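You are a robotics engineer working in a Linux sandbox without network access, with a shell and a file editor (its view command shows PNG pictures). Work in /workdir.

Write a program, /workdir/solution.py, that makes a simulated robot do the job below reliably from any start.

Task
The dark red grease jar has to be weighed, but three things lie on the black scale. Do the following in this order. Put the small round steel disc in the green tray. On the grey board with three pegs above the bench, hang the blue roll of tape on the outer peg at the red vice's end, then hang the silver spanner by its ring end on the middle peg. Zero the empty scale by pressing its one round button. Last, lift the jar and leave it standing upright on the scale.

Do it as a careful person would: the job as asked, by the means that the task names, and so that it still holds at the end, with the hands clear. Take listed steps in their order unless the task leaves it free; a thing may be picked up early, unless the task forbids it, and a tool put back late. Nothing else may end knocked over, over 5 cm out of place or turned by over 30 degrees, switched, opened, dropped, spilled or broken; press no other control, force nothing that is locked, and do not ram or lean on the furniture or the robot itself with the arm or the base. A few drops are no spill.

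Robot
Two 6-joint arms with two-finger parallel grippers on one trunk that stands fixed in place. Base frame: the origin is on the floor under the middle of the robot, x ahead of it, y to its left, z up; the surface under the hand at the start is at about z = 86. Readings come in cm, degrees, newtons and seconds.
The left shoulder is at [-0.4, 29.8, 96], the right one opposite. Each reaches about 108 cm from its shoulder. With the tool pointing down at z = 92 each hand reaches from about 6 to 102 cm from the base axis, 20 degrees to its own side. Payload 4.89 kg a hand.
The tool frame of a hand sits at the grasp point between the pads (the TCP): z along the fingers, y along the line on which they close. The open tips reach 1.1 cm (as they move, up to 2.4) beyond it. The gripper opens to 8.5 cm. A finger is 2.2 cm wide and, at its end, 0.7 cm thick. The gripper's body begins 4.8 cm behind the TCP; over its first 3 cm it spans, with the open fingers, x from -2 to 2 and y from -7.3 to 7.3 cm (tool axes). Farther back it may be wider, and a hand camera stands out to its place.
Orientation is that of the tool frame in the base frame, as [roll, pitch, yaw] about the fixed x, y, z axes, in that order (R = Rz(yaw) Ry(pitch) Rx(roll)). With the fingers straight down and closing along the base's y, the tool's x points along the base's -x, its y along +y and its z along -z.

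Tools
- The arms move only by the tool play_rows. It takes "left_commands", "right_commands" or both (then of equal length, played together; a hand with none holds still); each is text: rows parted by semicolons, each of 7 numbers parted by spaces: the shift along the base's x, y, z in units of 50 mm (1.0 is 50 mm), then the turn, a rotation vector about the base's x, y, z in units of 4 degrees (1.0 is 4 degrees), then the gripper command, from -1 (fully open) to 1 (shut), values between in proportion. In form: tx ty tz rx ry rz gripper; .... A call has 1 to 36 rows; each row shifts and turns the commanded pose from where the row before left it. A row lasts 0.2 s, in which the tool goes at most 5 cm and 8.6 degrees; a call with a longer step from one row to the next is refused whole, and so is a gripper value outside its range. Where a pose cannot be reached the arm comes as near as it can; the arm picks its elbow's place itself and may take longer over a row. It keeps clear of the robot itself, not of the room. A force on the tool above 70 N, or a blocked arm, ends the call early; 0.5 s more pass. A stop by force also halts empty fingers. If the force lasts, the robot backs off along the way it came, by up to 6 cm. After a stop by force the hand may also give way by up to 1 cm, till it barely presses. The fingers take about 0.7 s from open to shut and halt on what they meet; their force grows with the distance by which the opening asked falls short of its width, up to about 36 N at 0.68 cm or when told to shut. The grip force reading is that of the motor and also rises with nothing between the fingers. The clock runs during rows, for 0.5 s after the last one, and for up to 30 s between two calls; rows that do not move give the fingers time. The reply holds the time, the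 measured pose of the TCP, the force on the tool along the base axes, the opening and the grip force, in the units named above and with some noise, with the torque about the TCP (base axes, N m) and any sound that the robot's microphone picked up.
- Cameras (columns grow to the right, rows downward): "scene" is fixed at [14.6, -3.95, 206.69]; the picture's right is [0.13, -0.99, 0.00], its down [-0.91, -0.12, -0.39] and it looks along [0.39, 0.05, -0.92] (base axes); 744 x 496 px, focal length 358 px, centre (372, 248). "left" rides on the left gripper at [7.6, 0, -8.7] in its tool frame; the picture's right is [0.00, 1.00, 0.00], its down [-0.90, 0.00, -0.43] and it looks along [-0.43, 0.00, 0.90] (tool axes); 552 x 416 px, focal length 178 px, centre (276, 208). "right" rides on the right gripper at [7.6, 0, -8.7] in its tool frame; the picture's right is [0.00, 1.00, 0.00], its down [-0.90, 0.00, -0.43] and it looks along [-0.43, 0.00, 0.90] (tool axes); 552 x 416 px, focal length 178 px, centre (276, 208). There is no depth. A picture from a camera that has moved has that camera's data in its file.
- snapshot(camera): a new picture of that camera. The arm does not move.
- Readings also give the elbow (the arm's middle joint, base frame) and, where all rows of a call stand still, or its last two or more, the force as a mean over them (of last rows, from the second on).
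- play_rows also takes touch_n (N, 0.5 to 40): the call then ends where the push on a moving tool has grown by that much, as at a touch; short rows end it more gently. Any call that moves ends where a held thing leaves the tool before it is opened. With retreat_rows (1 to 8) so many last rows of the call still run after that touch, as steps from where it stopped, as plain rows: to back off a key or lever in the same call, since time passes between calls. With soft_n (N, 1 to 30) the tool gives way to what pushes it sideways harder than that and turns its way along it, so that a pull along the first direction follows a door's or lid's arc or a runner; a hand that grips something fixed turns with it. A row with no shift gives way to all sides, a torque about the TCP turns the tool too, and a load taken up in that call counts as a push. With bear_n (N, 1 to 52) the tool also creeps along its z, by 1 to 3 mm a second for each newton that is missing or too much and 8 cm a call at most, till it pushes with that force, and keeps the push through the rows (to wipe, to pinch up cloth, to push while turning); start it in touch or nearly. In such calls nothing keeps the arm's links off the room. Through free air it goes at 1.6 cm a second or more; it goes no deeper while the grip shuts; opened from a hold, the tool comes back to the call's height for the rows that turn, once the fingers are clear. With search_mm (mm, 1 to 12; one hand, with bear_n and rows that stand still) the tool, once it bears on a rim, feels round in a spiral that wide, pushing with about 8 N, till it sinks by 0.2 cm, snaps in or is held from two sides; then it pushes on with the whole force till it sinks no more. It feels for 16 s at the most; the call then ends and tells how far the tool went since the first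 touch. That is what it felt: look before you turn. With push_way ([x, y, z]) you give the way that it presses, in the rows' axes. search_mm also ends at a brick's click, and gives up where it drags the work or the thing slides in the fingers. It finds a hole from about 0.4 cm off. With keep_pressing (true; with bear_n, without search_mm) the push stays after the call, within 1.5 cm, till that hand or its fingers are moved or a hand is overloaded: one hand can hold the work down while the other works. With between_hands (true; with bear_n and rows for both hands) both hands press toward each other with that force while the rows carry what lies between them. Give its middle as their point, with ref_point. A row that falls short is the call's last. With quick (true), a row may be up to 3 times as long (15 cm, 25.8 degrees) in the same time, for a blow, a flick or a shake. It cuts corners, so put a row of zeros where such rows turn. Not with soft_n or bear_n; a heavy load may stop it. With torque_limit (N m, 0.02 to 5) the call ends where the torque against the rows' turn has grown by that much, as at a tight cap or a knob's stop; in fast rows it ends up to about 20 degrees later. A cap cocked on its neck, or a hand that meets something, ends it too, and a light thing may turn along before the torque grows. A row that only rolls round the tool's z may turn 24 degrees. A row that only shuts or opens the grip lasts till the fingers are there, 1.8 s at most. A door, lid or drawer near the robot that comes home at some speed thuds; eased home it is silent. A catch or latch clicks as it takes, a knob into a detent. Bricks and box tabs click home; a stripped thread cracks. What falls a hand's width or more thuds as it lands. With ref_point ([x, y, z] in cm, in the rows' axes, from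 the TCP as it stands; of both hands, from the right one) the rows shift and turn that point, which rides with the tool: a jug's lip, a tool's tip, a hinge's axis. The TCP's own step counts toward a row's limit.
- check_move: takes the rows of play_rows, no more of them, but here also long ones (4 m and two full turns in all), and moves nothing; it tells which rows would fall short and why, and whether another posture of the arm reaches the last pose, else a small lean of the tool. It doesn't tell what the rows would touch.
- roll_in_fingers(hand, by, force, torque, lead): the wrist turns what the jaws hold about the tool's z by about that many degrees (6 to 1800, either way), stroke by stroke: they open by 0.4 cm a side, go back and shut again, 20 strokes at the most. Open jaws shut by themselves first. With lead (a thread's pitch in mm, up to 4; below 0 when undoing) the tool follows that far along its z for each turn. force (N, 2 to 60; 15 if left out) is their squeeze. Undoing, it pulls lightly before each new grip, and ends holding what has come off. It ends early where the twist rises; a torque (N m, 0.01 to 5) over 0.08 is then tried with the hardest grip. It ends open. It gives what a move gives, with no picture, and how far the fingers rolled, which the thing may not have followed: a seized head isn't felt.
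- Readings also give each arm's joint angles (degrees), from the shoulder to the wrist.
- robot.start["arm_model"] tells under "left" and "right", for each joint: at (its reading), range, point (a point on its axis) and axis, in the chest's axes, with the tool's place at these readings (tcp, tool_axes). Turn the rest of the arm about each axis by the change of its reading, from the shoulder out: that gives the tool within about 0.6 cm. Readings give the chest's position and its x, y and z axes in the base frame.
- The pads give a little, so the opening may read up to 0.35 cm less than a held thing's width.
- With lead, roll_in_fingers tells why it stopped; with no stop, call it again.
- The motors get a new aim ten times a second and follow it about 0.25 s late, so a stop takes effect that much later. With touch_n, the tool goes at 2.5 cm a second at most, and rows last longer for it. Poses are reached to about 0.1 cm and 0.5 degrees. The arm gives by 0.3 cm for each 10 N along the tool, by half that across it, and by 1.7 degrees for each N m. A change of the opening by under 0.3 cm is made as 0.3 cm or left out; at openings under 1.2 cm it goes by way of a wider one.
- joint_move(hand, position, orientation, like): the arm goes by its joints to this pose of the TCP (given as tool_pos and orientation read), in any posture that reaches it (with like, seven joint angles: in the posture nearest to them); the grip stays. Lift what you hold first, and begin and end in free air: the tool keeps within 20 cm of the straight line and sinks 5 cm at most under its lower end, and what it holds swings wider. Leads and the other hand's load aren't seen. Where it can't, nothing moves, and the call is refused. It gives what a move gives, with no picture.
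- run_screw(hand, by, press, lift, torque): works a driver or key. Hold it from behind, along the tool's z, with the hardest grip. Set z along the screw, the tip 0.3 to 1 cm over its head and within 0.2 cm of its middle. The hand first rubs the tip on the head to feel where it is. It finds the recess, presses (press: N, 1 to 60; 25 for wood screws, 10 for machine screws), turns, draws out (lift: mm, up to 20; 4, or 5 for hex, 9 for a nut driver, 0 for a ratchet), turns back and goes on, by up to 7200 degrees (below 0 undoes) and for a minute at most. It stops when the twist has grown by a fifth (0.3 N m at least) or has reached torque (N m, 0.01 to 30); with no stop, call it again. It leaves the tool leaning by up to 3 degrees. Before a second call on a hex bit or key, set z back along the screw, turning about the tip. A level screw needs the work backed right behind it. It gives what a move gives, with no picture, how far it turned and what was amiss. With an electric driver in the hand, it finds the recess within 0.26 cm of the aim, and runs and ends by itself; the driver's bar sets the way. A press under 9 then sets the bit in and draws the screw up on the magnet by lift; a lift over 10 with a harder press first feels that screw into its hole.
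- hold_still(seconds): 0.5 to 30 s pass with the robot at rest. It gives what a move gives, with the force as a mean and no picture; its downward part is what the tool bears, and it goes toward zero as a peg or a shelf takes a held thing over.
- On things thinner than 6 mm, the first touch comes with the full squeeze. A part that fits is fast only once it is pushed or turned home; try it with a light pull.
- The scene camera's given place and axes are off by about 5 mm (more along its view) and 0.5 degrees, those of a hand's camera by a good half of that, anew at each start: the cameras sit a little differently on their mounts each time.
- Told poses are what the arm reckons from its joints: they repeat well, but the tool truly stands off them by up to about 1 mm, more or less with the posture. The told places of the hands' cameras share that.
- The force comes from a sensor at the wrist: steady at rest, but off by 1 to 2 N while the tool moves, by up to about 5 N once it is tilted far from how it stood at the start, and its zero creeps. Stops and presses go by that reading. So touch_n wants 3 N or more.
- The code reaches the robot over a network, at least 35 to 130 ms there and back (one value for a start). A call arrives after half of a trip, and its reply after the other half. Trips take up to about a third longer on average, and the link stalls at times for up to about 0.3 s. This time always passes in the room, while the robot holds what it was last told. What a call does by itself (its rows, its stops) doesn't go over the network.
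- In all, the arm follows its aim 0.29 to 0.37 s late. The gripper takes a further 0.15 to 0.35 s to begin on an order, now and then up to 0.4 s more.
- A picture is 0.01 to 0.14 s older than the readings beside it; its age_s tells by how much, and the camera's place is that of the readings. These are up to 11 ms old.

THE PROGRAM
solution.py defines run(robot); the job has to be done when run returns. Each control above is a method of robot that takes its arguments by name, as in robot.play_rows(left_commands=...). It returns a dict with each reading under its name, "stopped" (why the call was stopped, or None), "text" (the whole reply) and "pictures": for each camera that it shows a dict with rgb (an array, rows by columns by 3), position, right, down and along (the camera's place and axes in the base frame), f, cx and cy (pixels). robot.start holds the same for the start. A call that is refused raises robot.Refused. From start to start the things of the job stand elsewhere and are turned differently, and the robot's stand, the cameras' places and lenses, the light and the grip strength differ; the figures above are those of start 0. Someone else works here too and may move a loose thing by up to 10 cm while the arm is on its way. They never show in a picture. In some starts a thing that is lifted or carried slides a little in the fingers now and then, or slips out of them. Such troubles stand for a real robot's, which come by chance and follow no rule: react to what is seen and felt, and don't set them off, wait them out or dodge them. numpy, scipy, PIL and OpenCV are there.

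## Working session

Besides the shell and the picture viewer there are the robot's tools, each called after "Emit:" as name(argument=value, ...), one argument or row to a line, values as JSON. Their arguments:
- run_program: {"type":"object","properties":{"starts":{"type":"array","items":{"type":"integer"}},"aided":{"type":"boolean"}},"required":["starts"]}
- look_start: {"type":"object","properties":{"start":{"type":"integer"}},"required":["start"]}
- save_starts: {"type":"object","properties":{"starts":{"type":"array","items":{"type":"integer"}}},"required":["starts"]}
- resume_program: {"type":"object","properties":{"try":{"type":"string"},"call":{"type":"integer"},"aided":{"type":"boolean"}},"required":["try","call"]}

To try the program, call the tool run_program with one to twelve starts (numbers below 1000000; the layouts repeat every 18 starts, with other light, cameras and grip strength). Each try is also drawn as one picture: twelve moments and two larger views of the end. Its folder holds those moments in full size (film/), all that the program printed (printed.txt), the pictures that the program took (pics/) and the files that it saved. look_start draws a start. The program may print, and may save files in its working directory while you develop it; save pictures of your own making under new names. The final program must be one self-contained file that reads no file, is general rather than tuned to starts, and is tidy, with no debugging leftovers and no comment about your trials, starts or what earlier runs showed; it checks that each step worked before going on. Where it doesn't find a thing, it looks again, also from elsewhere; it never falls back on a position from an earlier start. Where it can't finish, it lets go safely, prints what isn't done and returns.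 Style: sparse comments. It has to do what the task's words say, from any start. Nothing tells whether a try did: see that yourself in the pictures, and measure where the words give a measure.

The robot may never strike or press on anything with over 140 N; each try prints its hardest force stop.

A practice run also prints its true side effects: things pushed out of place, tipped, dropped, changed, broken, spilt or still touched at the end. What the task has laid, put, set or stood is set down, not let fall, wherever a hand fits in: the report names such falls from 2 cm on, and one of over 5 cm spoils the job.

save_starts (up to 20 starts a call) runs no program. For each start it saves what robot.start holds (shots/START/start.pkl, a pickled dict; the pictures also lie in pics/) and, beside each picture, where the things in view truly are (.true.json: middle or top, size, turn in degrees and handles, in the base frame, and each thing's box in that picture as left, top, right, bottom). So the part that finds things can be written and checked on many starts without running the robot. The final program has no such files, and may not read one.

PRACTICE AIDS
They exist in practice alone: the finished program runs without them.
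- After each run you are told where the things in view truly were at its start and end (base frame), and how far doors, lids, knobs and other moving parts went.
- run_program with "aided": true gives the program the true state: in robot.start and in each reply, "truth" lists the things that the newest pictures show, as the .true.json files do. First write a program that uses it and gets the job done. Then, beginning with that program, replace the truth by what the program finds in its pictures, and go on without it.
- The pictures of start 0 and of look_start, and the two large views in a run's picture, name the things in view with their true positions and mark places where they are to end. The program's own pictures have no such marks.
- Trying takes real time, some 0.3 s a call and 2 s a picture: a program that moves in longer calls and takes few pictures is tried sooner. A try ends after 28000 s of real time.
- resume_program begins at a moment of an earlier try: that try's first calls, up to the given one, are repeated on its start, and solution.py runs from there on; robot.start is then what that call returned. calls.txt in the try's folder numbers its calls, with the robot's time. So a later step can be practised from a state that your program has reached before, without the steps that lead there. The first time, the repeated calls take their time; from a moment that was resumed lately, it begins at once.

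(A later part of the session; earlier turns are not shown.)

```bash
cd /workdir; ls; ls dev; ls runs | tail -5; ls runs/018_start41/pics | tail -5; wc -l dev/p1_vision.py dev/p2_job.py
```

```text
__pycache__
dev
pics
runs
shots
solution.py
start0
aided.py
build.sh
data.py
ed.py
ev.py
fit_sp.py
geo.py
harness.py
items.py
lib0.py
mont.py
p1_vision.py
p2_job.py
p2_job_v1.py
p3_log.py
pics.py
ringdata.py
scores.py
show.py
x_a.py
x_btn.py
x_carry.py
x_resume.py
017_start40
017_start41
017_start43
017_start44
018_start41
074_right.png
077_right.json
077_right.png
080_right.json
080_right.png
  371 dev/p1_vision.py
  715 dev/p2_job.py
 1086 total
```

```bash
cd /workdir; cat dev/p1_vision.py
```

```text
"""Clears the scale, zeroes it and stands the grease jar on it. Lengths are in cm, angles in degrees."""
import contextlib
import copy
import functools
from collections import namedtuple

import cv2
import numpy as np
from scipy import fft, ndimage, optimize
from scipy.spatial.transform import Rotation

BENCH = 86.0
UP = np.array([0.0, 0.0, 1.0])

# Log of red/green and blue/green relative to the bench mat, and the spread allowed in each.
TINTS = {'mat': (0, 0, 0.11, 0.09), 'grey': (0.2, 0.13, 0.1, 0.1), 'blue': (-0.06, 0.57, 0.2, 0.16),
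         'tan': (0.3, -0.03, 0.18, 0.17), 'maroon': (0.68, 0.19, 0.3, 0.11), 'green': (-0.33, -0.25, 0.2, 0.16),
         'red': (1.2, 0.05, 0.3, 0.15), 'board': (0.13, 0.16, 0.09, 0.08)}


# ---------------------------------------------------------------- shapes (points in a plane are complex numbers)

Term = namedtuple('Term', 'feature height points weights')
Spot = namedtuple('Spot', 'score place yaw base')


def turn(degrees):
    return np.exp(1j * np.radians(degrees))


def xyz(place, z):
    return np.stack(np.broadcast_arrays(np.real(place), np.imag(place), z), -1).astype(float)


def flat(points):
    return points[..., 0] + 1j * points[..., 1]


def arc(radius, centre=0, start=0, end=360):
    normals = turn(np.linspace(start, end, 2 * int(4 + radius * (end - start) / 15) + 1)[1::2])
    return centre + radius * normals, normals


def line(a, b):
    count = int(3 + 3 * abs(b - a))
    return np.linspace(a, b, count) + 0j, np.full(count, 1j * (b - a) / abs(b - a))


def join(*curves):
    return tuple(np.concatenate(part) for part in zip(*curves))


def flanks(a, b):
    return join(line(a, b), line(np.conj(a), np.conj(b)))


def box(length, width, centre=0, corner=0.0):
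    a, b = length / 2, width / 2
    return join(*(line(centre + (p + q * 1j) * way, centre + (p - q * 1j) * way)
                  for p, q, way in ((a, b - corner, 1), (a, b - corner, -1), (b, a - corner, 1j), (b, a - corner, -1j))))


def term(feature, height, weight, *curves):
    points, normals = join(*curves)
    return Term(feature, height, points, weight * (normals ** 2 if feature == 'edge' else abs(normals)) / len(points))


def merged(shape):
    layers = dict.fromkeys(part[:2] for part in shape)
    return [Term(*layer, *join(*(part[2:] for part in shape if part[:2] == layer))) for layer in layers]


PAN_HEIGHT, PAN_SIZE, PAN_MIDDLE = 1.8, (21.5, 16.3), 1.8
DISPLAY_AT, BUTTON_AT = -8.3, -8.6 - 5.5j
TRAY_SIZE, TRAY_FLOOR, TRAY_RIM = (11.0, 10.0), 0.4, 3.0
JAR_HEIGHT, JAR_RADIUS = 15.0, 5.0
RING_AT = 7.5

DISPLAY_SHAPE = [term('edge', PAN_HEIGHT, 1.0, box(2.4, 6.0))]
SCALE_SHAPE = [term('edge', PAN_HEIGHT, 0.3, box(*PAN_SIZE, corner=2)),
               term('edge', PAN_HEIGHT, 0.15, box(2.4, 6.0, DISPLAY_AT)),
               term('bright', PAN_HEIGHT, 0.1, box(1.6, 5, DISPLAY_AT)),
               term('grey', PAN_HEIGHT, 0.15, box(19.5, 14.3, corner=1), box(12, 8)),
               term('dark', PAN_HEIGHT, 0.1, box(19.5, 14.3, corner=1), box(12, 8)),
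               term('mat', PAN_HEIGHT / 2, 0.2, box(25, 20, corner=3))]
BUTTON_SHAPE = [term('edge', 0.25, 0.5, arc(0.8)),
                term('bright', 0.25, 0.5, line(-0.4, 0.4), line(0.4 - 0.3j, 0.4 + 0.3j))]
TRAY_SHAPE = [term('edge', TRAY_RIM, 0.35, box(*TRAY_SIZE, corner=1)),
              term('green', TRAY_RIM, 0.45, box(9.6, 8.6), box(6, 5)),
              term('mat', TRAY_RIM / 2, 0.2, box(15, 14, corner=2))]
JAR_SHAPE = [term('edge', JAR_HEIGHT, 0.3, arc(2.0)),
             term('edge', 11.3, 0.1, arc(4.1)),
             term('maroon', JAR_HEIGHT, 0.1, arc(1.5)),
             term('maroon', 11, 0.25, arc(3.8)),
             term('maroon', 6, 0.2, arc(4.2)),
             term('maroon', JAR_HEIGHT, -0.25, arc(7.5))]
BELLY_SHAPE = [term('edge', 8.5, 0.5, arc(4.87)),
               term('maroon', 8.5, 0.5, arc(4.47)),
               term('maroon', 8.5, -0.5, arc(5.27))]
DISC_SHAPE = [term('edge', 1.0, 0.85, arc(1.56)),
              term('edge', 1.0, -0.5, arc(1.0), arc(2.2)),
              term('bright', 1.0, 0.25, arc(1.25), arc(0.8)),
              term('blue', 1.9, -0.3, arc(2.6))]
TAPE_SHAPE = [term('edge', 1.9, 0.35, arc(2.05), arc(3.1)),
              term('blue', 1.9, 0.45, arc(2.4), arc(2.8)),
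              term('tan', 1.9, 0.2, arc(1.85))]
SHAFT = join(flanks(-5.3 + 0.84j, -1 + 0.66j), flanks(-1 + 0.66j, 6.1 + 0.62j))
JAW = join(arc(1.48, -7.35, 45, 120), arc(1.48, -7.35, -120, -45))
SPANNER_SHAPE = [term('edge', 0.65, 0.19, arc(1.1, RING_AT, -140, 140)),
                 term('edge', 0.65, 0.25, arc(0.66, RING_AT)),
                 term('edge', 0.65, 0.28, SHAFT),
                 term('edge', 0.65, 0.18, JAW),
                 term('edge', 0.65, 0.1, *(line(x - 0.4j, x + 0.4j) for x in range(-4, 6))),
                 term('grey', 0.65, 0.05, line(-6, 6)),
                 term('dark', 0.65, -0.15, line(-6, 6)),
                 term('bright', 0.65, 0.16, line(-6, 6), arc(0.95, -7.3, -120, 120)),
                 term('bright', 0.65, -0.1, flanks(-5 + 1.4j, 6 + 1.15j))]
HUNG_SPANNER_SHAPE = [term('edge', 0.65, 0.3, arc(1.05, RING_AT, -140, 140), arc(0.66, RING_AT)),
                      term('edge', 0.65, 0.45, SHAFT),
                      term('edge', 0.65, 0.15, JAW),
                      term('grey', 0.65, 0.1, line(-6, 6))]


# ---------------------------------------------------------------- seeing

def mat_colour(picture):
    rgb = cv2.blur(picture['rgb'].astype(np.float32), (3, 3)).reshape(-1, 3) + 1
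    lead = np.log(rgb[:, 1] ** 2 / (rgb[:, 0] * rgb[:, 2]))
    lit = rgb[:, 1] > 45
    greenish = lit & (lead > 0.65 * np.percentile(lead[lit], 92))
    return np.median(rgb[greenish], 0)


def tint(rgb, name):
    rgb = cv2.GaussianBlur(rgb, (0, 0), 0.7)
    if name == 'dark':
        return np.clip((0.85 - rgb.max(2)) / 0.35, 0, 1)
    if name == 'bright':
        return tint(rgb, 'grey') ** 0.3 * np.clip((rgb[..., 1] - 0.6) / 0.6, 0, 1)
    red, blue, red_spread, blue_spread = TINTS[name]
    off = ((np.log(rgb[..., 0] / rgb[..., 1]) - red) / red_spread) ** 2 \
        + ((np.log(rgb[..., 2] / rgb[..., 1]) - blue) / blue_spread) ** 2
    return 1 / (1 + off ** 3)


def edges(rgb):
    """Edge normals at twice their angle, so that either contrast counts; about 1 long on a clear edge."""
    root = cv2.GaussianBlur(np.sqrt(rgb), (0, 0), 0.9)
    grey = root.mean(2, keepdims=True)
    rows, columns = np.gradient(np.dstack([grey, 2 * (root - grey)]), axis=(0, 1))
    field = ((rows + 1j * columns) ** 2).sum(2)
    strength = np.abs(field).astype(np.float32)
    return field / np.sqrt((strength + 1e-9) * (cv2.dilate(strength, np.ones((5, 5))) + 0.012 ** 2))


class View:
    """A picture and its camera. Colours are relative to the mat; `hidden` are convex bodies that block the view."""

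    def __init__(self, picture, mat, hidden=()):
        self.origin = np.array(picture['position'], float)
        self.axes = np.array([picture['down'], picture['right'], picture['along']], float)
        self.focal, self.centre = picture['f'], np.array([picture['cy'], picture['cx']]) - 0.5
        self.rgb = (picture['rgb'] / mat + 0.04).astype(np.float32)
        self.clear = np.ones(self.rgb.shape[:2], np.uint8)
        for corners in hidden:
            cv2.fillConvexPoly(self.clear, cv2.convexHull(self.pixels(corners)[:, ::-1].astype(np.int32)), 0)

    def edges(self):
        field = edges(self.rgb)
        return np.dstack([field.real, field.imag]).astype(np.float32)

    def pixels(self, points):
        local = (points - self.origin) @ self.axes.T
        return self.centre + self.focal * local[..., :2] / np.maximum(local[..., 2:], 0.01)

    def sample(self, image, points):
        at = self.pixels(points).astype(np.float32).reshape(len(points), -1, 2)
        values = cv2.remap(image, at[..., 1], at[..., 0], cv2.INTER_LINEAR, borderMode=cv2.BORDER_REPLICATE)
        seen = cv2.remap(self.clear, at[..., 1], at[..., 0], cv2.INTER_NEAREST)
        return values.reshape(points.shape[:-1] + image.shape[2:]), seen.reshape(points.shape[:-1])

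    def within(self, origin, axes):
        """The same view, with its camera given in another frame."""
        other = copy.copy(self)
        other.origin, other.axes = (self.origin - origin) @ axes, self.axes @ axes
        return other


def plan(views, feature, points):
    """A feature on a level grid of points, as a mean over the views that show them."""
    total = count = 0
    for view in views:
        rgb, seen = view.sample(view.rgb, points)
        total = total + seen * (edges(rgb) if feature == 'edge' else tint(rgb, feature))
        count = count + seen
    return total / np.maximum(count, 1)


def grid(centre, half, step):
    ticks = np.arange(-round(half / step), round(half / step) + 1) * step
    return centre + ticks[:, None] + 1j * ticks


def match(views, shape, near, radius, base, step, yaws=(0,), allowed=None):
    """The best pose, within a radius, of a shape that stands on a level surface."""
    shape = merged(shape)
    extent = max(abs(part.points).max() for part in shape)
    cells = grid(near, radius + extent + 2 * step, step)
    maps = [plan(views, part.feature, xyz(cells, base + part.height)) for part in shape]
    size = (fft.next_fast_len(len(cells)),) * 2
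    spectra = [fft.fft2(layer.astype(np.complex64), size) for layer in maps]
    valid = (abs(cells - near) <= radius) & (True if allowed is None else allowed(cells))
    if not valid.any():
        return Spot(0.0, near, 0.0, base)

    def posed(part, yaw):
        return part.points * turn(yaw) / step, part.weights * (turn(2 * yaw) if part.feature == 'edge' else 1)

    def best_at(yaw):
        total = 0
        for part, spectrum in zip(shape, spectra):
            points, weights = posed(part, yaw)
            kernel = np.zeros(size, np.complex64)
            np.add.at(kernel, (np.rint(points.real).astype(int), np.rint(points.imag).astype(int)), weights)
            total = total + spectrum * fft.fft2(kernel).conj()
        scores = fft.ifft2(total).real[:len(cells), :len(cells)][valid]
        return scores.max(), cells[valid][scores.argmax()], yaw

    def misfit(pose):
        total = 0
        for part, layer in zip(shape, maps):
            points, weights = posed(part, pose[2] if len(yaws) > 1 else yaws[0])
            points += (pose[0] + 1j * pose[1] - cells[0, 0]) / step
            total -= (ndimage.map_coordinates(layer, [points.real, points.imag], order=1) * weights.conj()).real.sum()
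        return total

    def polish(place, yaw):
        simplex = np.array([place.real, place.imag, yaw]) + np.vstack([np.zeros(3), np.diag([step, step, 1.5])])
        fit = optimize.minimize(misfit, simplex[0], method='Nelder-Mead',
                                options=dict(initial_simplex=simplex, xatol=0.02, fatol=1e-3))
        pose = fit.x if abs(fit.x[0] + 1j * fit.x[1] - place) < 4 * step else simplex[0]
        return Spot(-misfit(pose), pose[0] + 1j * pose[1], pose[2] if len(yaws) > 1 else yaws[0], base)

    rough = sorted(map(best_at, yaws), key=lambda found: -found[0])
    return best(polish(place, yaw) for _, place, yaw in rough[:4])


def best(spots):
    return max(spots, key=lambda spot: spot.score)


def fit_outline(views, outline, start, spread):
    """Moves an outline in space until it lies on the edges in all views. Gives the score and the place."""
    place = start
    for steps in (np.linspace(-1, 1, 21) * spread, np.linspace(-0.1, 0.1, 11) * spread):
        places = place + np.stack(np.meshgrid(steps, steps, steps), -1).reshape(-1, 3)
        scores = 0
        for view in views:
            points, tangents = outline(view.origin - place)
            along = flat(view.pixels(place + points + 0.01 * tangents) - view.pixels(place + points))
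            values, seen = view.sample(view.edges, places[:, None] + points)
            scores = scores - (seen * (flat(values) * (abs(along) / along) ** 2).real).mean(1) / len(views)
        place = places[scores.argmax()]
    return scores.max(), place


def circle(centre, axis, radius, count):
    """Points and tangents of a circle whose axis lies in the x-z plane."""
    angles = np.linspace(0, 2 * np.pi, count, endpoint=False)[:, None]
    side = np.array([0.0, 1.0, 0.0])
    first = np.cross(axis, side)
    return (centre + radius * (np.cos(angles) * first + np.sin(angles) * side),
            np.cos(angles) * side - np.sin(angles) * first)


# A peg, from the end of its upturned tip.
PEG_BEND, PEG_FOOT, PEG_RADIUS = np.array([1.35, 0, -0.95]), np.array([8.1, 0, -0.95]), 0.3
PEG_SLOPE = PEG_BEND / np.linalg.norm(PEG_BEND)


def peg_outline(eye):
    def sides(a, b, count):
        out = np.cross(b - a, eye - a)
        out *= PEG_RADIUS / np.linalg.norm(out)
        return [(np.linspace(a, b, count) + side * out, np.tile(b - a, (count, 1))) for side in (1, -1)]

    return join(circle(np.zeros(3), PEG_SLOPE, PEG_RADIUS, 20), circle(PEG_FOOT, np.array([1.0, 0, 0]), 0.9, 12),
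                *sides(0.2 * PEG_BEND, 0.9 * PEG_BEND, 6), *sides(PEG_BEND + [0.4, 0, 0], PEG_FOOT - [2, 0, 0], 14))


Hoop = namedtuple('Hoop', 'radii thickness lever')
TAPE_HOOP, SPANNER_HOOP = Hoop((1.72, 2.05, 3.1), 1.9, 0.0), Hoop((0.755, 1.02), 0.84, 3.7)
Hold = namedtuple('Hold', 'score middle pivot')


def fit_hoop(view, hoop, start, pivot, spread):
    """A held hoop, in the tool's axes, that has pivoted between the pads by the given angle."""
    axis = Rotation.from_euler('y', pivot, degrees=True).apply(UP)
    half = axis * hoop.thickness / 2

    def outline(eye):
        far, tangents = circle(half, axis, hoop.radii[0], 32)
        shown = ((eye - far) * (far - half)).sum(1) < 0
        return join((far[shown], tangents[shown]), *(circle(-half, axis, radius, 32) for radius in hoop.radii))

    return Hold(*fit_outline([view], outline, start, spread), pivot)


def track_hoop(view, hoop, last, turns, spread):
    """How a hoop sits in the fingers now; of like fits, the one nearest to how it sat before."""
    def reach(pivot):
        return hoop.lever * np.array([np.cos(np.radians(pivot)), 0, -np.sin(np.radians(pivot))])

    holds = [fit_hoop(view, hoop, last.middle - reach(last.pivot) + reach(pivot), pivot, spread)
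             for pivot in last.pivot + np.arange(-turns, turns + 1, 4)]
    return max(holds, key=lambda hold: hold.score - 0.05 * (hold.middle - last.middle)[2] ** 2
               - 1e-4 * (hold.pivot - last.pivot) ** 2)


def text_width(view, scale):
    """How wide the writing on the scale's display is."""
    panel = match([view], DISPLAY_SHAPE, scale.place + DISPLAY_AT * turn(scale.yaw), 1.5, scale.base, 0.08, (scale.yaw,))
    across = np.linspace(-2.7, 2.7, 109)
    cells = panel.place + (np.linspace(-0.7, 0.8, 16)[:, None] + 1j * across) * turn(scale.yaw)
    shade = view.sample(view.rgb, xyz(cells, scale.base + PAN_HEIGHT))[0].mean(2)
    paper = ndimage.maximum_filter1d(shade.max(0), 15)
    ink = 1 - np.sort(shade, 0)[:3].mean(0) / paper
    return np.ptp(across[ink >= 0.5 * ink.max()]) if panel.score > 0.45 else None


def find_pegs(views):
    """The tips of three evenly spaced pegs on a board that faces the robot, from right to left, and a score."""
    step = 0.4
    axes = np.arange(70, 115, step), np.arange(-50, 50, step), np.arange(BENCH + 30, BENCH + 62, step)
    cells = np.stack(np.meshgrid(*axes, indexing='ij'), -1).astype(np.float32)
    marks = []
    for view in views:
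        back = cv2.medianBlur(np.uint8(np.clip(view.rgb * 100, 1, 255)), 21).astype(np.float32) / 100
        odd = np.clip(cv2.GaussianBlur(abs(np.log(view.rgb / back)).mean(2), (0, 0), 0.8) / 0.2, 0, 1)
        values, seen = view.sample((odd * tint(back, 'board') * (1 - tint(view.rgb, 'blue'))).astype(np.float32), cells)
        marks.append(values * seen)
    marks = np.prod(marks, 0) ** (1 / len(views))
    body = np.vstack([np.linspace(0 * PEG_BEND, PEG_BEND, 3), np.linspace(PEG_BEND, PEG_FOOT, 12)])
    collar = PEG_FOOT + [[0, 0.5, 0], [0, -0.5, 0], [0, 0, 0.5], [0, 0, -0.5]]
    air = np.vstack([body[:-3] + [0, 1.4, 0], body[:-3] - [0, 1.4, 0], [[-1.5, 0, 0.5], [-2.5, 0, -0.9]]])

    def mean_over(points):
        return sum(np.roll(marks, -np.rint(p / step).astype(int), (0, 1, 2)) for p in points) / len(points)

    single = 0.7 * mean_over(body) + 0.3 * mean_over(collar) - mean_over(air)
    loose = ndimage.maximum_filter(single, 3)
    options = []
    for gap in range(int(9 / step), int(25 / step)):
        triple = single + np.roll(loose, gap, 1) + np.roll(loose, -gap, 1)
        options.append((triple.max() / 3, gap * step, triple.argmax()))
    score, gap, index = max(options)
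    return score, cells.reshape(-1, 3)[index] + np.outer([-1, 0, 1], [0, gap, 0])


def carve(views, cells):
    """An upper bound on the height of what stands on the bench: space in front of bare mat is empty."""
    space = xyz(cells[..., None], BENCH + np.arange(23))
    empty = np.zeros(space.shape[:-1], bool)
    for view in views:
        bare = cv2.erode(cv2.medianBlur(np.uint8(tint(view.rgb, 'mat') > 0.4), 5), np.ones((5, 5)))
        empty |= np.multiply(*view.sample(bare, space)) > 0
    patches, _ = ndimage.label(ndimage.binary_opening(empty[..., 0], np.ones((3, 3))))
    mat = np.argwhere(patches == 1 + np.bincount(patches.ravel(), minlength=2)[1:].argmax())
    bench = cv2.fillConvexPoly(np.zeros(cells.shape, np.uint8), cv2.convexHull(mat[:, ::-1].astype(np.int32)), 1)
    return np.cumprod(~empty, 2).sum(2) * ndimage.binary_erosion(bench)
```

```bash
cd /workdir; sed -n 1,480p dev/p2_job.py
```

```text
# ---------------------------------------------------------------- the arms

class Setback(Exception):
    """Something went wrong that another try may put right."""


class Slip(Setback):
    """The held thing has left the fingers."""


class Failure(Exception):
    """The job cannot be finished."""


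def wrap(degrees):
    return (degrees + 180) % 360 - 180


def tool_axes(spin, lift):
    """Pointing down with the camera toward the robot, then spun about the vertical, then raised to point ahead."""
    return Rotation.from_euler('zy', [spin, -lift], degrees=True).as_matrix() @ np.diag([-1.0, 1.0, -1.0])


def tips(opening):
    """The point between the fingertips in the tool's axes; they swing forward as they shut."""
    return UP * (np.sqrt(5.715 ** 2 - (opening / 2 - 0.5) ** 2) - 3.3)


WIDE_OPEN, WRIST = 8.5, 24.2
CAMERA = np.array([7.6, 0.0, -8.7])


class Arm:
    def __init__(self, robot, side):
        self.robot, self.side = robot, side
        self.mat = mat_colour(robot.start['pictures'][side])
        self.mirror = -1 if side == 'left' else 1
        self.foot = 6 - 42j * self.mirror
        self.asked, self.load, self.grip, self.clicked = WIDE_OPEN, None, None, False
        self.read(robot.start)

    def read(self, reply):
        def reading(name):
            return np.array(reply[f'{self.side}_{name}'], float)

        self.position, self.force, self.opening = reading('tool_pos'), reading('ft_force'), float(reading('opening'))
        self.axes = Rotation.from_euler('xyz', reading('orientation'), degrees=True).as_matrix()
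        self.clicked |= 'click' in reply.get('text', '').partition('heard:')[2]
        self.bearing, *_, roll = self.mirror * reading('joint angles')
        self.lift = np.degrees(np.arctan2(self.axes[0, 2], -self.axes[2, 2]))
        level = Rotation.from_euler('y', self.lift, degrees=True).apply(-self.axes[:, 0])
        self.spin = self.bearing - roll + wrap(np.angle(flat(level), deg=True) - self.bearing + roll)
        if self.load and ('left the tool' in (reply.get('stopped') or '') or self.opening < self.grip.width - 0.6):
            raise Slip(f'the {self.load.name} slipped out of the fingers')

    def point(self, at):
        return self.position + self.axes @ at

    def play(self, rows, **options):
        grip = 1 - 2 * self.asked / WIDE_OPEN
        text = ';'.join(' '.join(f'{value:.5f}' for value in (*row, grip)) for row in rows)
        reply = self.robot.play_rows(**{f'{self.side}_commands': text}, **options)
        self.read(reply)
        return reply['stopped']

    def move(self, place, spin=None, lift=None, at=np.zeros(3), step=4.0, touch=None):
        """Takes the tool's point `at` straight to a place. Tells whether a touch of so many newtons ended it."""
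        start = np.r_[self.point(at), self.spin, self.lift]
        goal = np.r_[place, self.spin if spin is None else spin, self.lift if lift is None else lift]
        way, angle = np.linalg.norm((goal - start)[:3]), np.linalg.norm((goal - start)[3:])
        count = 1 + int(max(way / step, angle / 7, (way + np.radians(angle) * np.linalg.norm(at)) / 4.2))
        poses = np.linspace(start, goal, count + 1)[1:]
        for first in range(0, count, 36):
            rows, position, axes = [], self.position, self.axes
            for pose in poses[first:first + 36]:
                next_axes = tool_axes(*pose[3:])
                shift = pose[:3] - next_axes @ at - position
                twist = Rotation.from_matrix(next_axes @ axes.T).as_rotvec(degrees=True)
                shift *= min(1, 4.9 / (np.linalg.norm(shift) + 1e-9))
                twist *= min(1, 8.4 / (np.linalg.norm(twist) + 1e-9))
                rows.append(np.r_[shift / 5, twist / 4])
                position, axes = position + shift, Rotation.from_rotvec(twist, degrees=True).as_matrix() @ axes
            stopped = self.play(rows, **({'touch_n': touch} if touch else {}))
            if stopped and not touch:
                raise Setback(f'the {self.side} arm was stopped on its way')
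            if stopped:
                break
        if np.abs(goal[3:] - [self.spin, self.lift]).max() < 1.5:
            self.spin, self.lift = goal[3:]
        return bool(stopped)

    def shift(self, by, **options):
        return self.move(self.position + by, **options)

    def roll(self, spin):
        count = 1 + int(abs(spin - self.spin) / 20)
        if self.play([np.r_[0, 0, 0, self.axes[:, 2] * (self.spin - spin) / count / 4]] * count):
            raise Setback(f'the {self.side} hand was stopped while turning')

    def lower(self, least, most, force=3.0, step=0.1):
        """Sinks gently till it touches. Tells whether that was after a way between the two given."""
        top = self.position
        for _ in range(2):
            if not self.move(top - most * UP, step=step, touch=force):
                return False
            if top[2] - self.position[2] >= least:
                return True
        return False

    def set_opening(self, width):
        self.load = None
        if width != self.asked:
            self.asked = width
            self.play([np.zeros(6)])

    def rest(self, seconds):
        self.read(self.robot.hold_still(seconds=seconds))

    def view(self, picture=None):
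        picture = picture or self.robot.snapshot(camera=self.side)['pictures'][self.side]
        half, tip = self.opening / 2, tips(self.opening)[2]
        pad = 1.4, [(half - 0.3, tip + 0.3), (half + 1.1, tip + 0.3), (half - 0.3, tip - 3.8), (half + 2.2, tip - 3.8)]
        links = 1.9, [(half - 0.4, tip - 3.9), (half + 2.4, tip - 3.9), (7, -6.5), (1, -5.5), (5, -9)]
        palm = 2.5, [(-4, -5.5), (4, -5.5), (-4, -9), (4, -9)]
        bodies = [np.array([(x, side * y, z) for x in (-depth, depth) for y, z in corners])
                  for depth, corners in (pad, links, palm) for side in (1, -1)]
        return View(picture, self.mat, [self.position + body @ self.axes.T for body in bodies])

    def parts(self, opening):
        """The hand and its load as rows of x, y, z in the tool's axes, a radius, and the reach below that point."""
        half, tip = opening / 2, tips(opening)[2]
        parts = [(0, 0, -9, 4.2, 4.2), (0, 0, -15, 4.5, 4.5), (0, 0, -24, 7, 7), (8.2, 0, -9.5, 2, 2), (-4.5, 0, -9.5, 1.5, 1.5)]
        for side in (1, -1):
            parts += [(x, side * (half + 0.4), tip, 0.45, 0) for x in (-0.7, 0, 0.7)]
            parts += [(0, side * (half + 1.2), tip - 4.5, 1.6, 1.6), (0, side * 5.3, -6.3, 2, 1.5)]
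        if self.load:
            parts += [(x - self.grip.offset, 0, tip + self.grip.height, self.load.radius, 0) for x in self.load.spine]
        return np.array(parts)

    def spare_reach(self, position, axes):
        """How much farther the upper arm and the forearm could stretch, in their upright plane."""
        wrist = position - WRIST * axes[:, 2]
        span = flat(wrist) - self.foot
        out = np.sqrt(max(abs(span) ** 2 - 13.35 ** 2, 0))
        pointing = (flat(axes[:, 2]) * (out + 13.35j * self.mirror) / span).real + 1j * axes[2, 2]
        return 81.7 - abs(out + 1j * (wrist[2] - 96) - 10j * pointing / abs(pointing))

    def park(self):
        self.shift(UP * max(0, BENCH + 32 - self.position[2]))
        self.move(xyz(self.foot + 24, BENCH + 49), 0, 0)


# ---------------------------------------------------------------- the things

# The fingertips' height over the thing's underside, and their offset along it from its middle.
Grip = namedtuple('Grip', 'width opening height offset')


class Thing:
    def __init__(self, name, shape, pixel, yaws, score, height, radius=0.0, grip=None, spine=(0.0,)):
        self.name, self.shape, self.pixel, self.yaws, self.score = name, shape, pixel, yaws, score
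        self.height, self.radius, self.grip, self.spine = height, radius, grip, np.array(spine)


SCALE = Thing('scale', SCALE_SHAPE, 0.22, range(-180, 180, 6), 0.54, PAN_HEIGHT)
TRAY = Thing('tray', TRAY_SHAPE, 0.25, range(0, 180, 8), 0.58, TRAY_RIM)
JAR = Thing('jar', JAR_SHAPE, 0.16, (0,), 0.52, JAR_HEIGHT, JAR_RADIUS, Grip(4.0, 7.0, 13.5, 0))
DISC = Thing('disc', DISC_SHAPE, 0.19, (0,), 0.73, 1.0, 1.6, Grip(3.17, 4.8, 0.1, 0))
TAPE = Thing('tape', TAPE_SHAPE, 0.13, (0,), 0.6, 1.9, 3.1, Grip(6.1, 7.8, 0.15, 0))
SPANNER = Thing('spanner', SPANNER_SHAPE, 0.15, range(-180, 180, 3), 0.54, 0.9, 1.2, Grip(1.34, 3.2, 0, 0), np.linspace(-7.5, 7.5, 11))
DEEP_GRIP = Grip(1.34, 3.2, 0.35 - PAN_HEIGHT, RING_AT - SPANNER_HOOP.lever)

# The way of a hoop's middle from the peg's tip, with the hoop's lift; and how far it then sinks onto the peg.
Hanging = namedtuple('Hanging', 'hoop route sink release shape below yaws score')
HANGING = {
    TAPE: Hanging(TAPE_HOOP, np.array([(-2.2, 0, -0.45, 82), (3.6, 0, -0.45, 84)]),
                  (0.9, 2.9), WIDE_OPEN, TAPE_SHAPE, 1.4, (0,), 0.35),
    SPANNER: Hanging(SPANNER_HOOP, np.array([(*(-1.5 * PEG_SLOPE), 61), (*(0.7 * PEG_SLOPE), 63), (1.35, 0, -0.9, 75),
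                                             (2.0, 0, -0.95, 82), (2.8, 0, -0.95, 84)]),
                     (-0.3, 1.2), 3.5, HUNG_SPANNER_SHAPE, 7.9, range(-15, 16, 3), 0.3)}
BOARD_SPIN = 173
BOARD_AXES = np.array([[0.0, 0.0, -1.0], [0.0, 1.0, 0.0], [1.0, 0.0, 0.0]])
STANCES = [(spin, 0) for spin in range(-90, 91, 10)] + [(0, 25), (0, 38)]
WORKSPACE = grid(60, 52, 1.0)
TRIES = 9


def inside(spot, size, places, margin=0.0):
    local = (places - spot.place) / turn(spot.yaw)
    return (abs(local.real) < size[0] / 2 + margin) & (abs(local.imag) < size[1] / 2 + margin)


def bumps(thing, spot):
    """A thing as upright cylinders: rows of x, y, radius and top."""
    if thing is SCALE:
        pieces = [(box(*PAN_SIZE, corner=1)[0][::3], 0.4, PAN_HEIGHT), (grid(0, 6, 6).ravel(), 2, PAN_HEIGHT),
                  (BUTTON_AT, 0.8, PAN_HEIGHT + 0.25)]
    elif thing is TRAY:
        pieces = [(box(*TRAY_SIZE)[0][::2], 0.25, TRAY_RIM)]
    elif thing is JAR:
        pieces = [(0j, 5.3, 11.5), (0j, 3.6, 13.5), (0j, 2.3, JAR_HEIGHT)]
    else:
        pieces = [(thing.spine, thing.radius, thing.height)]
    return np.array([(place.real, place.imag, radius, spot.base + top) for places, radius, top in pieces
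                     for place in np.atleast_1d(spot.place + places * turn(spot.yaw))])


def gaps(parts, position, axes, columns):
    """The level and the upright gap between each part of a hand and each cylinder."""
    centres = position + parts[:, :3] @ axes.T
    level = abs(flat(centres)[:, None] - flat(columns)) - parts[:, 3:4] - columns[:, 2]
    return level, (centres[:, 2] - parts[:, 4])[:, None] - columns[:, 3]


# ---------------------------------------------------------------- the job

class Job:
    def __init__(self, robot):
        self.robot = robot
        self.left, self.right = Arm(robot, 'left'), Arm(robot, 'right')
        self.scene_mat = mat_colour(robot.start['pictures']['scene'])
        self.heights = np.zeros(WORKSPACE.shape)
        self.where, self.pegs, self.front = {}, {}, np.inf
        self.setbacks = 0

    # ------------------------------------------------------------ knowing the room

    def survey(self):
        pictures = self.robot.start['pictures']
        views = [View(pictures['scene'], self.scene_mat)] + [arm.view(pictures[arm.side]) for arm in self.arms]
        guesses = {thing: match(views, thing.shape, 58, 52, BENCH, 0.4, thing.yaws) for thing in (SCALE, TRAY, JAR)}
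        self.left.park()
        arm = self.right
        for x, y, z, lift in ((60, -24, 138, 60), (60, 4, 138, 60), (62, -18, 130, 80), (62, 16, 130, 80), (56, -6, 146, 70)):
            arm.move([x, y, z], BOARD_SPIN, lift)
            views.append(arm.view())
            score, pegs = find_pegs(views[-2:]) if len(views) > 4 else (0, None)
            if score > 0.4:
                break
        else:
            raise Failure('the three pegs were not found')
        red = plan(views, 'red', xyz(WORKSPACE, BENCH + 5))
        vice = [(red * np.exp(-abs(WORKSPACE - flat(peg)) / 12)).sum() for peg in pegs[::2]]
        if max(vice) < 2 * min(vice) + 1:
            raise Failure('the red vice was not found')
        self.pegs = {SPANNER: self.measure_peg(pegs[1]), TAPE: self.measure_peg(pegs[2 * np.argmax(vice)])}
        self.front = min(peg[0] for peg in self.pegs.values())
        self.leave_board(arm)
        for y in (-24, 8):
            arm.move([self.front - 30, y, BENCH + 32], BOARD_SPIN, 25)
            views.append(arm.view())
        self.heights = carve(views, WORKSPACE)
        for thing, guess in guesses.items():
            self.note(thing, guess)

    @property
    def arms(self):
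        return self.left, self.right

    def measure_peg(self, guess):
        """Seen with the hand turned as it will be for hanging, so that the camera's mounting error drops out."""
        arm, views = self.right, []
        for offset in ((-4, 6, 0), (-4, -6, 0), (-6, 4, 3), (-6, -4, -2)):
            arm.move(guess + offset, BOARD_SPIN, 62, at=CAMERA + 10.7 * UP)
            arm.rest(0.5)
            views.append(arm.view())
            if len(views) > 1:
                score, peg = fit_outline(views, peg_outline, guess, 1.4)
                if score > 0.45:
                    return fit_outline(views, peg_outline, peg, 0.4)[1]
        raise Failure('a peg could not be made out from close by')

    def note(self, thing, spot):
        self.where[thing] = spot
        size = {SCALE: PAN_SIZE, TRAY: TRAY_SIZE, JAR: (10, 10)}.get(thing)
        if size and spot.score >= thing.score:
            self.heights[inside(spot, size, WORKSPACE, 2.5)] = 0

    def spot(self, thing, view, near, radius, yaws=None):
        def on_scale(places):
            return inside(self.where[SCALE], PAN_SIZE, places)

        surfaces = [(BENCH, None)] if thing in (SCALE, TRAY) else \
            [(BENCH + PAN_HEIGHT, on_scale), (BENCH, lambda places: ~on_scale(places))]
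        return best(match([view], thing.shape, near, radius, base, thing.pixel, yaws or thing.yaws, allowed)
                    for base, allowed in surfaces)

    def still_there(self, thing, view, radius):
        """The thing where it was last seen, give or take the radius, or None."""
        last = self.where[thing]
        yaws = [last.yaw + 3 * k for k in range(-2, 3)] if len(thing.yaws) > 1 else thing.yaws
        seen = match([view], thing.shape, last.place, radius + 0.5, last.base, thing.pixel, yaws)
        return seen if seen.score >= 0.85 * thing.score and abs(seen.place - last.place) <= radius else None

    def scene(self):
        return View(self.robot.snapshot(camera='scene')['pictures']['scene'], self.scene_mat)

    def glance(self, *views):
        """Keeps track of the jar and the tray, which stand in the hand's way."""
        for thing in (JAR, TRAY):
            seen = best(self.spot(thing, view, self.where[thing].place, 13) for view in views)
            if seen.score >= thing.score and abs(seen.place - self.where[thing].place) > 2.5:
                self.note(thing, seen)

    def search_places(self, thing):
        last = self.where.get(thing, self.where[SCALE]).place
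        yield last
        hint = best(match([self.scene()], thing.shape, 58, 52, base, 0.3, thing.yaws) for base in (BENCH, BENCH + PAN_HEIGHT))
        if hint.score >= 0.8 * thing.score:
            yield hint.place
        stations = [x + 1j * y for x in np.linspace(28, self.front - 6, 5) for y in (-32, -12, 8, 28)]
        yield from sorted(stations, key=lambda place: abs(place - last))

    def find(self, arm, thing):
        """Looks from straight above where the thing was, then farther and farther off."""
        distance = {SCALE: 32, JAR: 37}.get(thing, 26)
        for place in self.search_places(thing):
            needed = thing.score
            for _ in range(3):
                view = self.look(arm, place, distance)
                seen = self.spot(thing, view, place, 15)
                centred, place = abs(seen.place - place) < (2 if thing is JAR else 6), seen.place
                if centred and seen.score >= needed:
                    self.note(thing, seen)
                    return view
                if centred or seen.score < 0.75 * thing.score:
                    break
                needed = thing.score * (0.88 if seen.score >= thing.score else 1)
        raise Failure(f'the {thing.name} was not found')

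    # ------------------------------------------------------------ getting about

    def columns(self, skip=()):
        tops = ndimage.grey_dilation(self.heights * ndimage.binary_opening(self.heights > 0, np.ones((3, 3))), 3)[::2, ::2]
        fixed = np.c_[xyz(WORKSPACE[::2, ::2][tops > 0], 1.5), BENCH + tops[tops > 0]]
        return np.vstack([fixed] + [bumps(thing, spot) for thing, spot in self.where.items() if thing not in skip])

    def spare(self, arm, position, axes):
        """Below zero where the arm falls short, or its wrist could rise into the pegs."""
        return min(arm.spare_reach(position, axes) - 1, self.front - 9 - (position - WRIST * axes[:, 2])[0])

    def crowding(self, arm, place, spin, lift, opening, columns):
        """How little room the hand has with its fingertips at a place."""
        axes = tool_axes(spin, lift)
        position = place - axes @ tips(opening)
        room = np.maximum(*gaps(arm.parts(opening), position, axes, columns[columns[:, 3] > place[2] - 0.05])).min(1, initial=1.5)
        return ((1.5 - room) ** 2).sum() + 1e3 * max(0, -self.spare(arm, position + 5 * UP, axes))

    def stance(self, arm, place, opening, options, skip=()):
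        """Of the given spins and lifts, the one that leaves the hand most room."""
        columns = self.columns(skip)
        return min(options, key=lambda option: self.crowding(arm, place, *option, opening, columns)
                   + 0.002 * abs(option[0]) + 0.6 * option[1])

    def rise_needed(self, arm, poses, at, skip):
        columns, parts, rise = self.columns((arm.load, *skip)), arm.parts(arm.opening), 0.0
        for *place, spin, lift in poses:
            axes = tool_axes(spin, lift)
            level, upright = gaps(parts, place - axes @ at, axes, columns)
            rise = max(rise, (1.3 - upright)[level < 1.3].max(initial=0))
        return rise

    def leave_board(self, arm):
        if arm.position[0] > self.front - 16:
            arm.shift([self.front - 16 - arm.position[0], 0, 0])

    def travel(self, arm, place, spin, lift, at, skip=()):
        """Up, across and down, no higher than what stands on the way asks for."""
        goal = np.r_[place, spin, lift]
        if arm.lift > 45:
            self.leave_board(arm)
            arm.move([min(place[0], self.front - 22), place[1], BENCH + 28 - (tool_axes(spin, lift) @ (tips(0) - at))[2]], spin, lift, at)
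        start = np.r_[arm.point(at), arm.spin, arm.lift]
        poses = np.linspace(start, goal, 25)
        poses[:, 2] = max(start[2], goal[2])
        poses[:, 2] += self.rise_needed(arm, poses, at, skip)
        if poses[0, 2] > start[2] + 0.3:
            arm.move(poses[0, :3], at=at, step=2)
        arm.move(poses[-1, :3], spin, lift, at, step=2.5 if arm.load else 4)
        tight = self.rise_needed(arm, [goal], at, skip) > 1.3
        if poses[-1, 2] > goal[2] + 0.3 and arm.move(place, spin, lift, at, *((0.5, 8) if tight else (2.5,))):
            raise Setback('the hand met something on its way down')

    def look(self, arm, place, distance):
        at, target = CAMERA + distance * UP, xyz(place, BENCH)

        def pose(spin, lift):
            return target + UP * self.rise_needed(arm, [(*target, spin, lift)], at, ())

        def shortfall(option):
            axes = tool_axes(*option)
            return max(0, -self.spare(arm, pose(*option) - axes @ at, axes))

        spin, lift = min([(0, 0), (0, 15), (0, 25), (0, 38)], key=shortfall)
        self.travel(arm, pose(spin, lift), spin, lift, at)
        return arm.view()

    # ------------------------------------------------------------ picking up and setting down

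    def grip_point(self, thing, grip):
        spot = self.where[thing]
        return xyz(spot.place + grip.offset * turn(spot.yaw), spot.base + grip.height)

    def ring_spin(self, arm, yaw):
        """With the spanner's ring under the camera, within the wrist's range."""
        return arm.bearing + np.clip(wrap(yaw + 180 - arm.bearing), -170, 170)

    def stances(self, arm, thing):
        return [(self.ring_spin(arm, self.where[thing].yaw), lift) for lift in (0, 15, 25)] if thing is SPANNER else STANCES

    def pick(self, arm, thing):
        view = self.find(arm, thing)
        self.glance(view, self.scene())
        spot, grip, stances = self.where[thing], thing.grip, self.stances(arm, thing)
        lean = spot.place - match([view], BELLY_SHAPE, spot.place, 2.5, spot.base, JAR.pixel).place if thing is JAR else 0
        if abs(lean) > 0.45:
            # With one side up on an edge, the jar's cap stands higher and is taken across the lean.
            grip = grip._replace(height=grip.height + min(abs(lean), 1.1))
            stances = [(np.angle(lean ** 2, deg=True) / 2, 0)]
        self.grasp(arm, thing, grip, stances)

    def grasp(self, arm, thing, grip, stances):
        """Comes down in stages, looking at each whether the thing is still there, and shuts the fingers on it."""
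        place, to_surface = self.grip_point(thing, grip), abs(grip.height) < 0.5
        spin, lift = self.stance(arm, place, grip.opening, stances, (thing,))
        arm.set_opening(grip.opening)
        at, above = tips(grip.opening if to_surface else grip.width), thing.height - grip.height + 1.0
        self.travel(arm, place + (above + 3.5) * UP, spin, lift, at)
        for leeway, height in ((1.4, above), (0.6, 0.6 * to_surface)):
            seen = self.still_there(thing, arm.view(), leeway)
            if seen is None:
                raise Setback(f'the {thing.name} has moved')
            self.note(thing, seen)
            if thing is not JAR:
                place = self.grip_point(thing, grip)
            if thing is SPANNER:
                spin += np.clip(wrap(seen.yaw + 180 - spin), -4, 4)
            if arm.move(place + height * UP, spin, lift, at, step=0.3, touch=6):
                raise Setback(f'the hand met something over the {thing.name}')
        if to_surface:
            if not arm.lower(-0.1 - 0.03 * lift, 1.6):
                raise Setback(f'the fingers did not find the surface beside the {thing.name}')
            arm.shift(UP * (grip.height + (tips(grip.width) - at)[2]))
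        arm.set_opening(0)
        if not -0.3 < arm.opening - grip.width < 0.5:
            arm.set_opening(grip.opening)
            raise Setback(f'the fingers missed the {thing.name}')
        arm.load, arm.grip = thing, grip

    def set_down(self, arm, place, surface):
        thing, grip = arm.load, arm.grip
        at = tips(grip.width)
        hover = min(arm.point(at)[2], surface + grip.height + 1.8)
        if (arm.move(xyz(place + grip.offset * turn(arm.spin + 180), hover), at=at, step=0.4, touch=8)
                or not arm.lower(-0.1, 2.7, force=5 if thing is JAR else 3)):
            arm.shift(3 * UP, step=1)
            raise Setback(f'the {thing.name} did not come to rest where it should')
        self.where[thing] = Spot(0, place, arm.spin + 180 if thing is SPANNER else 0, surface)
        arm.set_opening(grip.opening - 0.3)
        arm.shift((9 if thing is DISC else 5.5) * UP, step=2)

    def put_back(self, arm):
        """Sets the held thing down where it came from."""
        thing, grip = arm.load, arm.grip
        place, spot = self.grip_point(thing, grip), self.where[thing]
        stance = self.stance(arm, place, grip.opening, self.stances(arm, thing), (thing,))
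        self.travel(arm, place + 4 * UP, *stance, tips(grip.width))
        self.set_down(arm, spot.place, spot.base)

    def take_spanner_deep(self, arm):
        """Slides its ring end out over the scale's edge, where the fingers can reach well past the thin shaft."""
        scale, columns = self.where[SCALE], self.columns((SCALE, SPANNER))
        ledges = [(along + side * 1j * PAN_SIZE[1] / 2, side * 90) for side in (1, -1) for along in np.arange(-3, 7.1)]
        ledges += [(PAN_SIZE[0] / 2 + 1j * along, 0) for along in np.arange(-5, 5.1)]
        ledges = [(scale.place + (edge - 1.45 * turn(yaw)) * turn(scale.yaw), scale.yaw + yaw) for edge, yaw in ledges]

        def cost(ledge):
            place, spin = ledge[0], self.ring_spin(arm, ledge[1])
```

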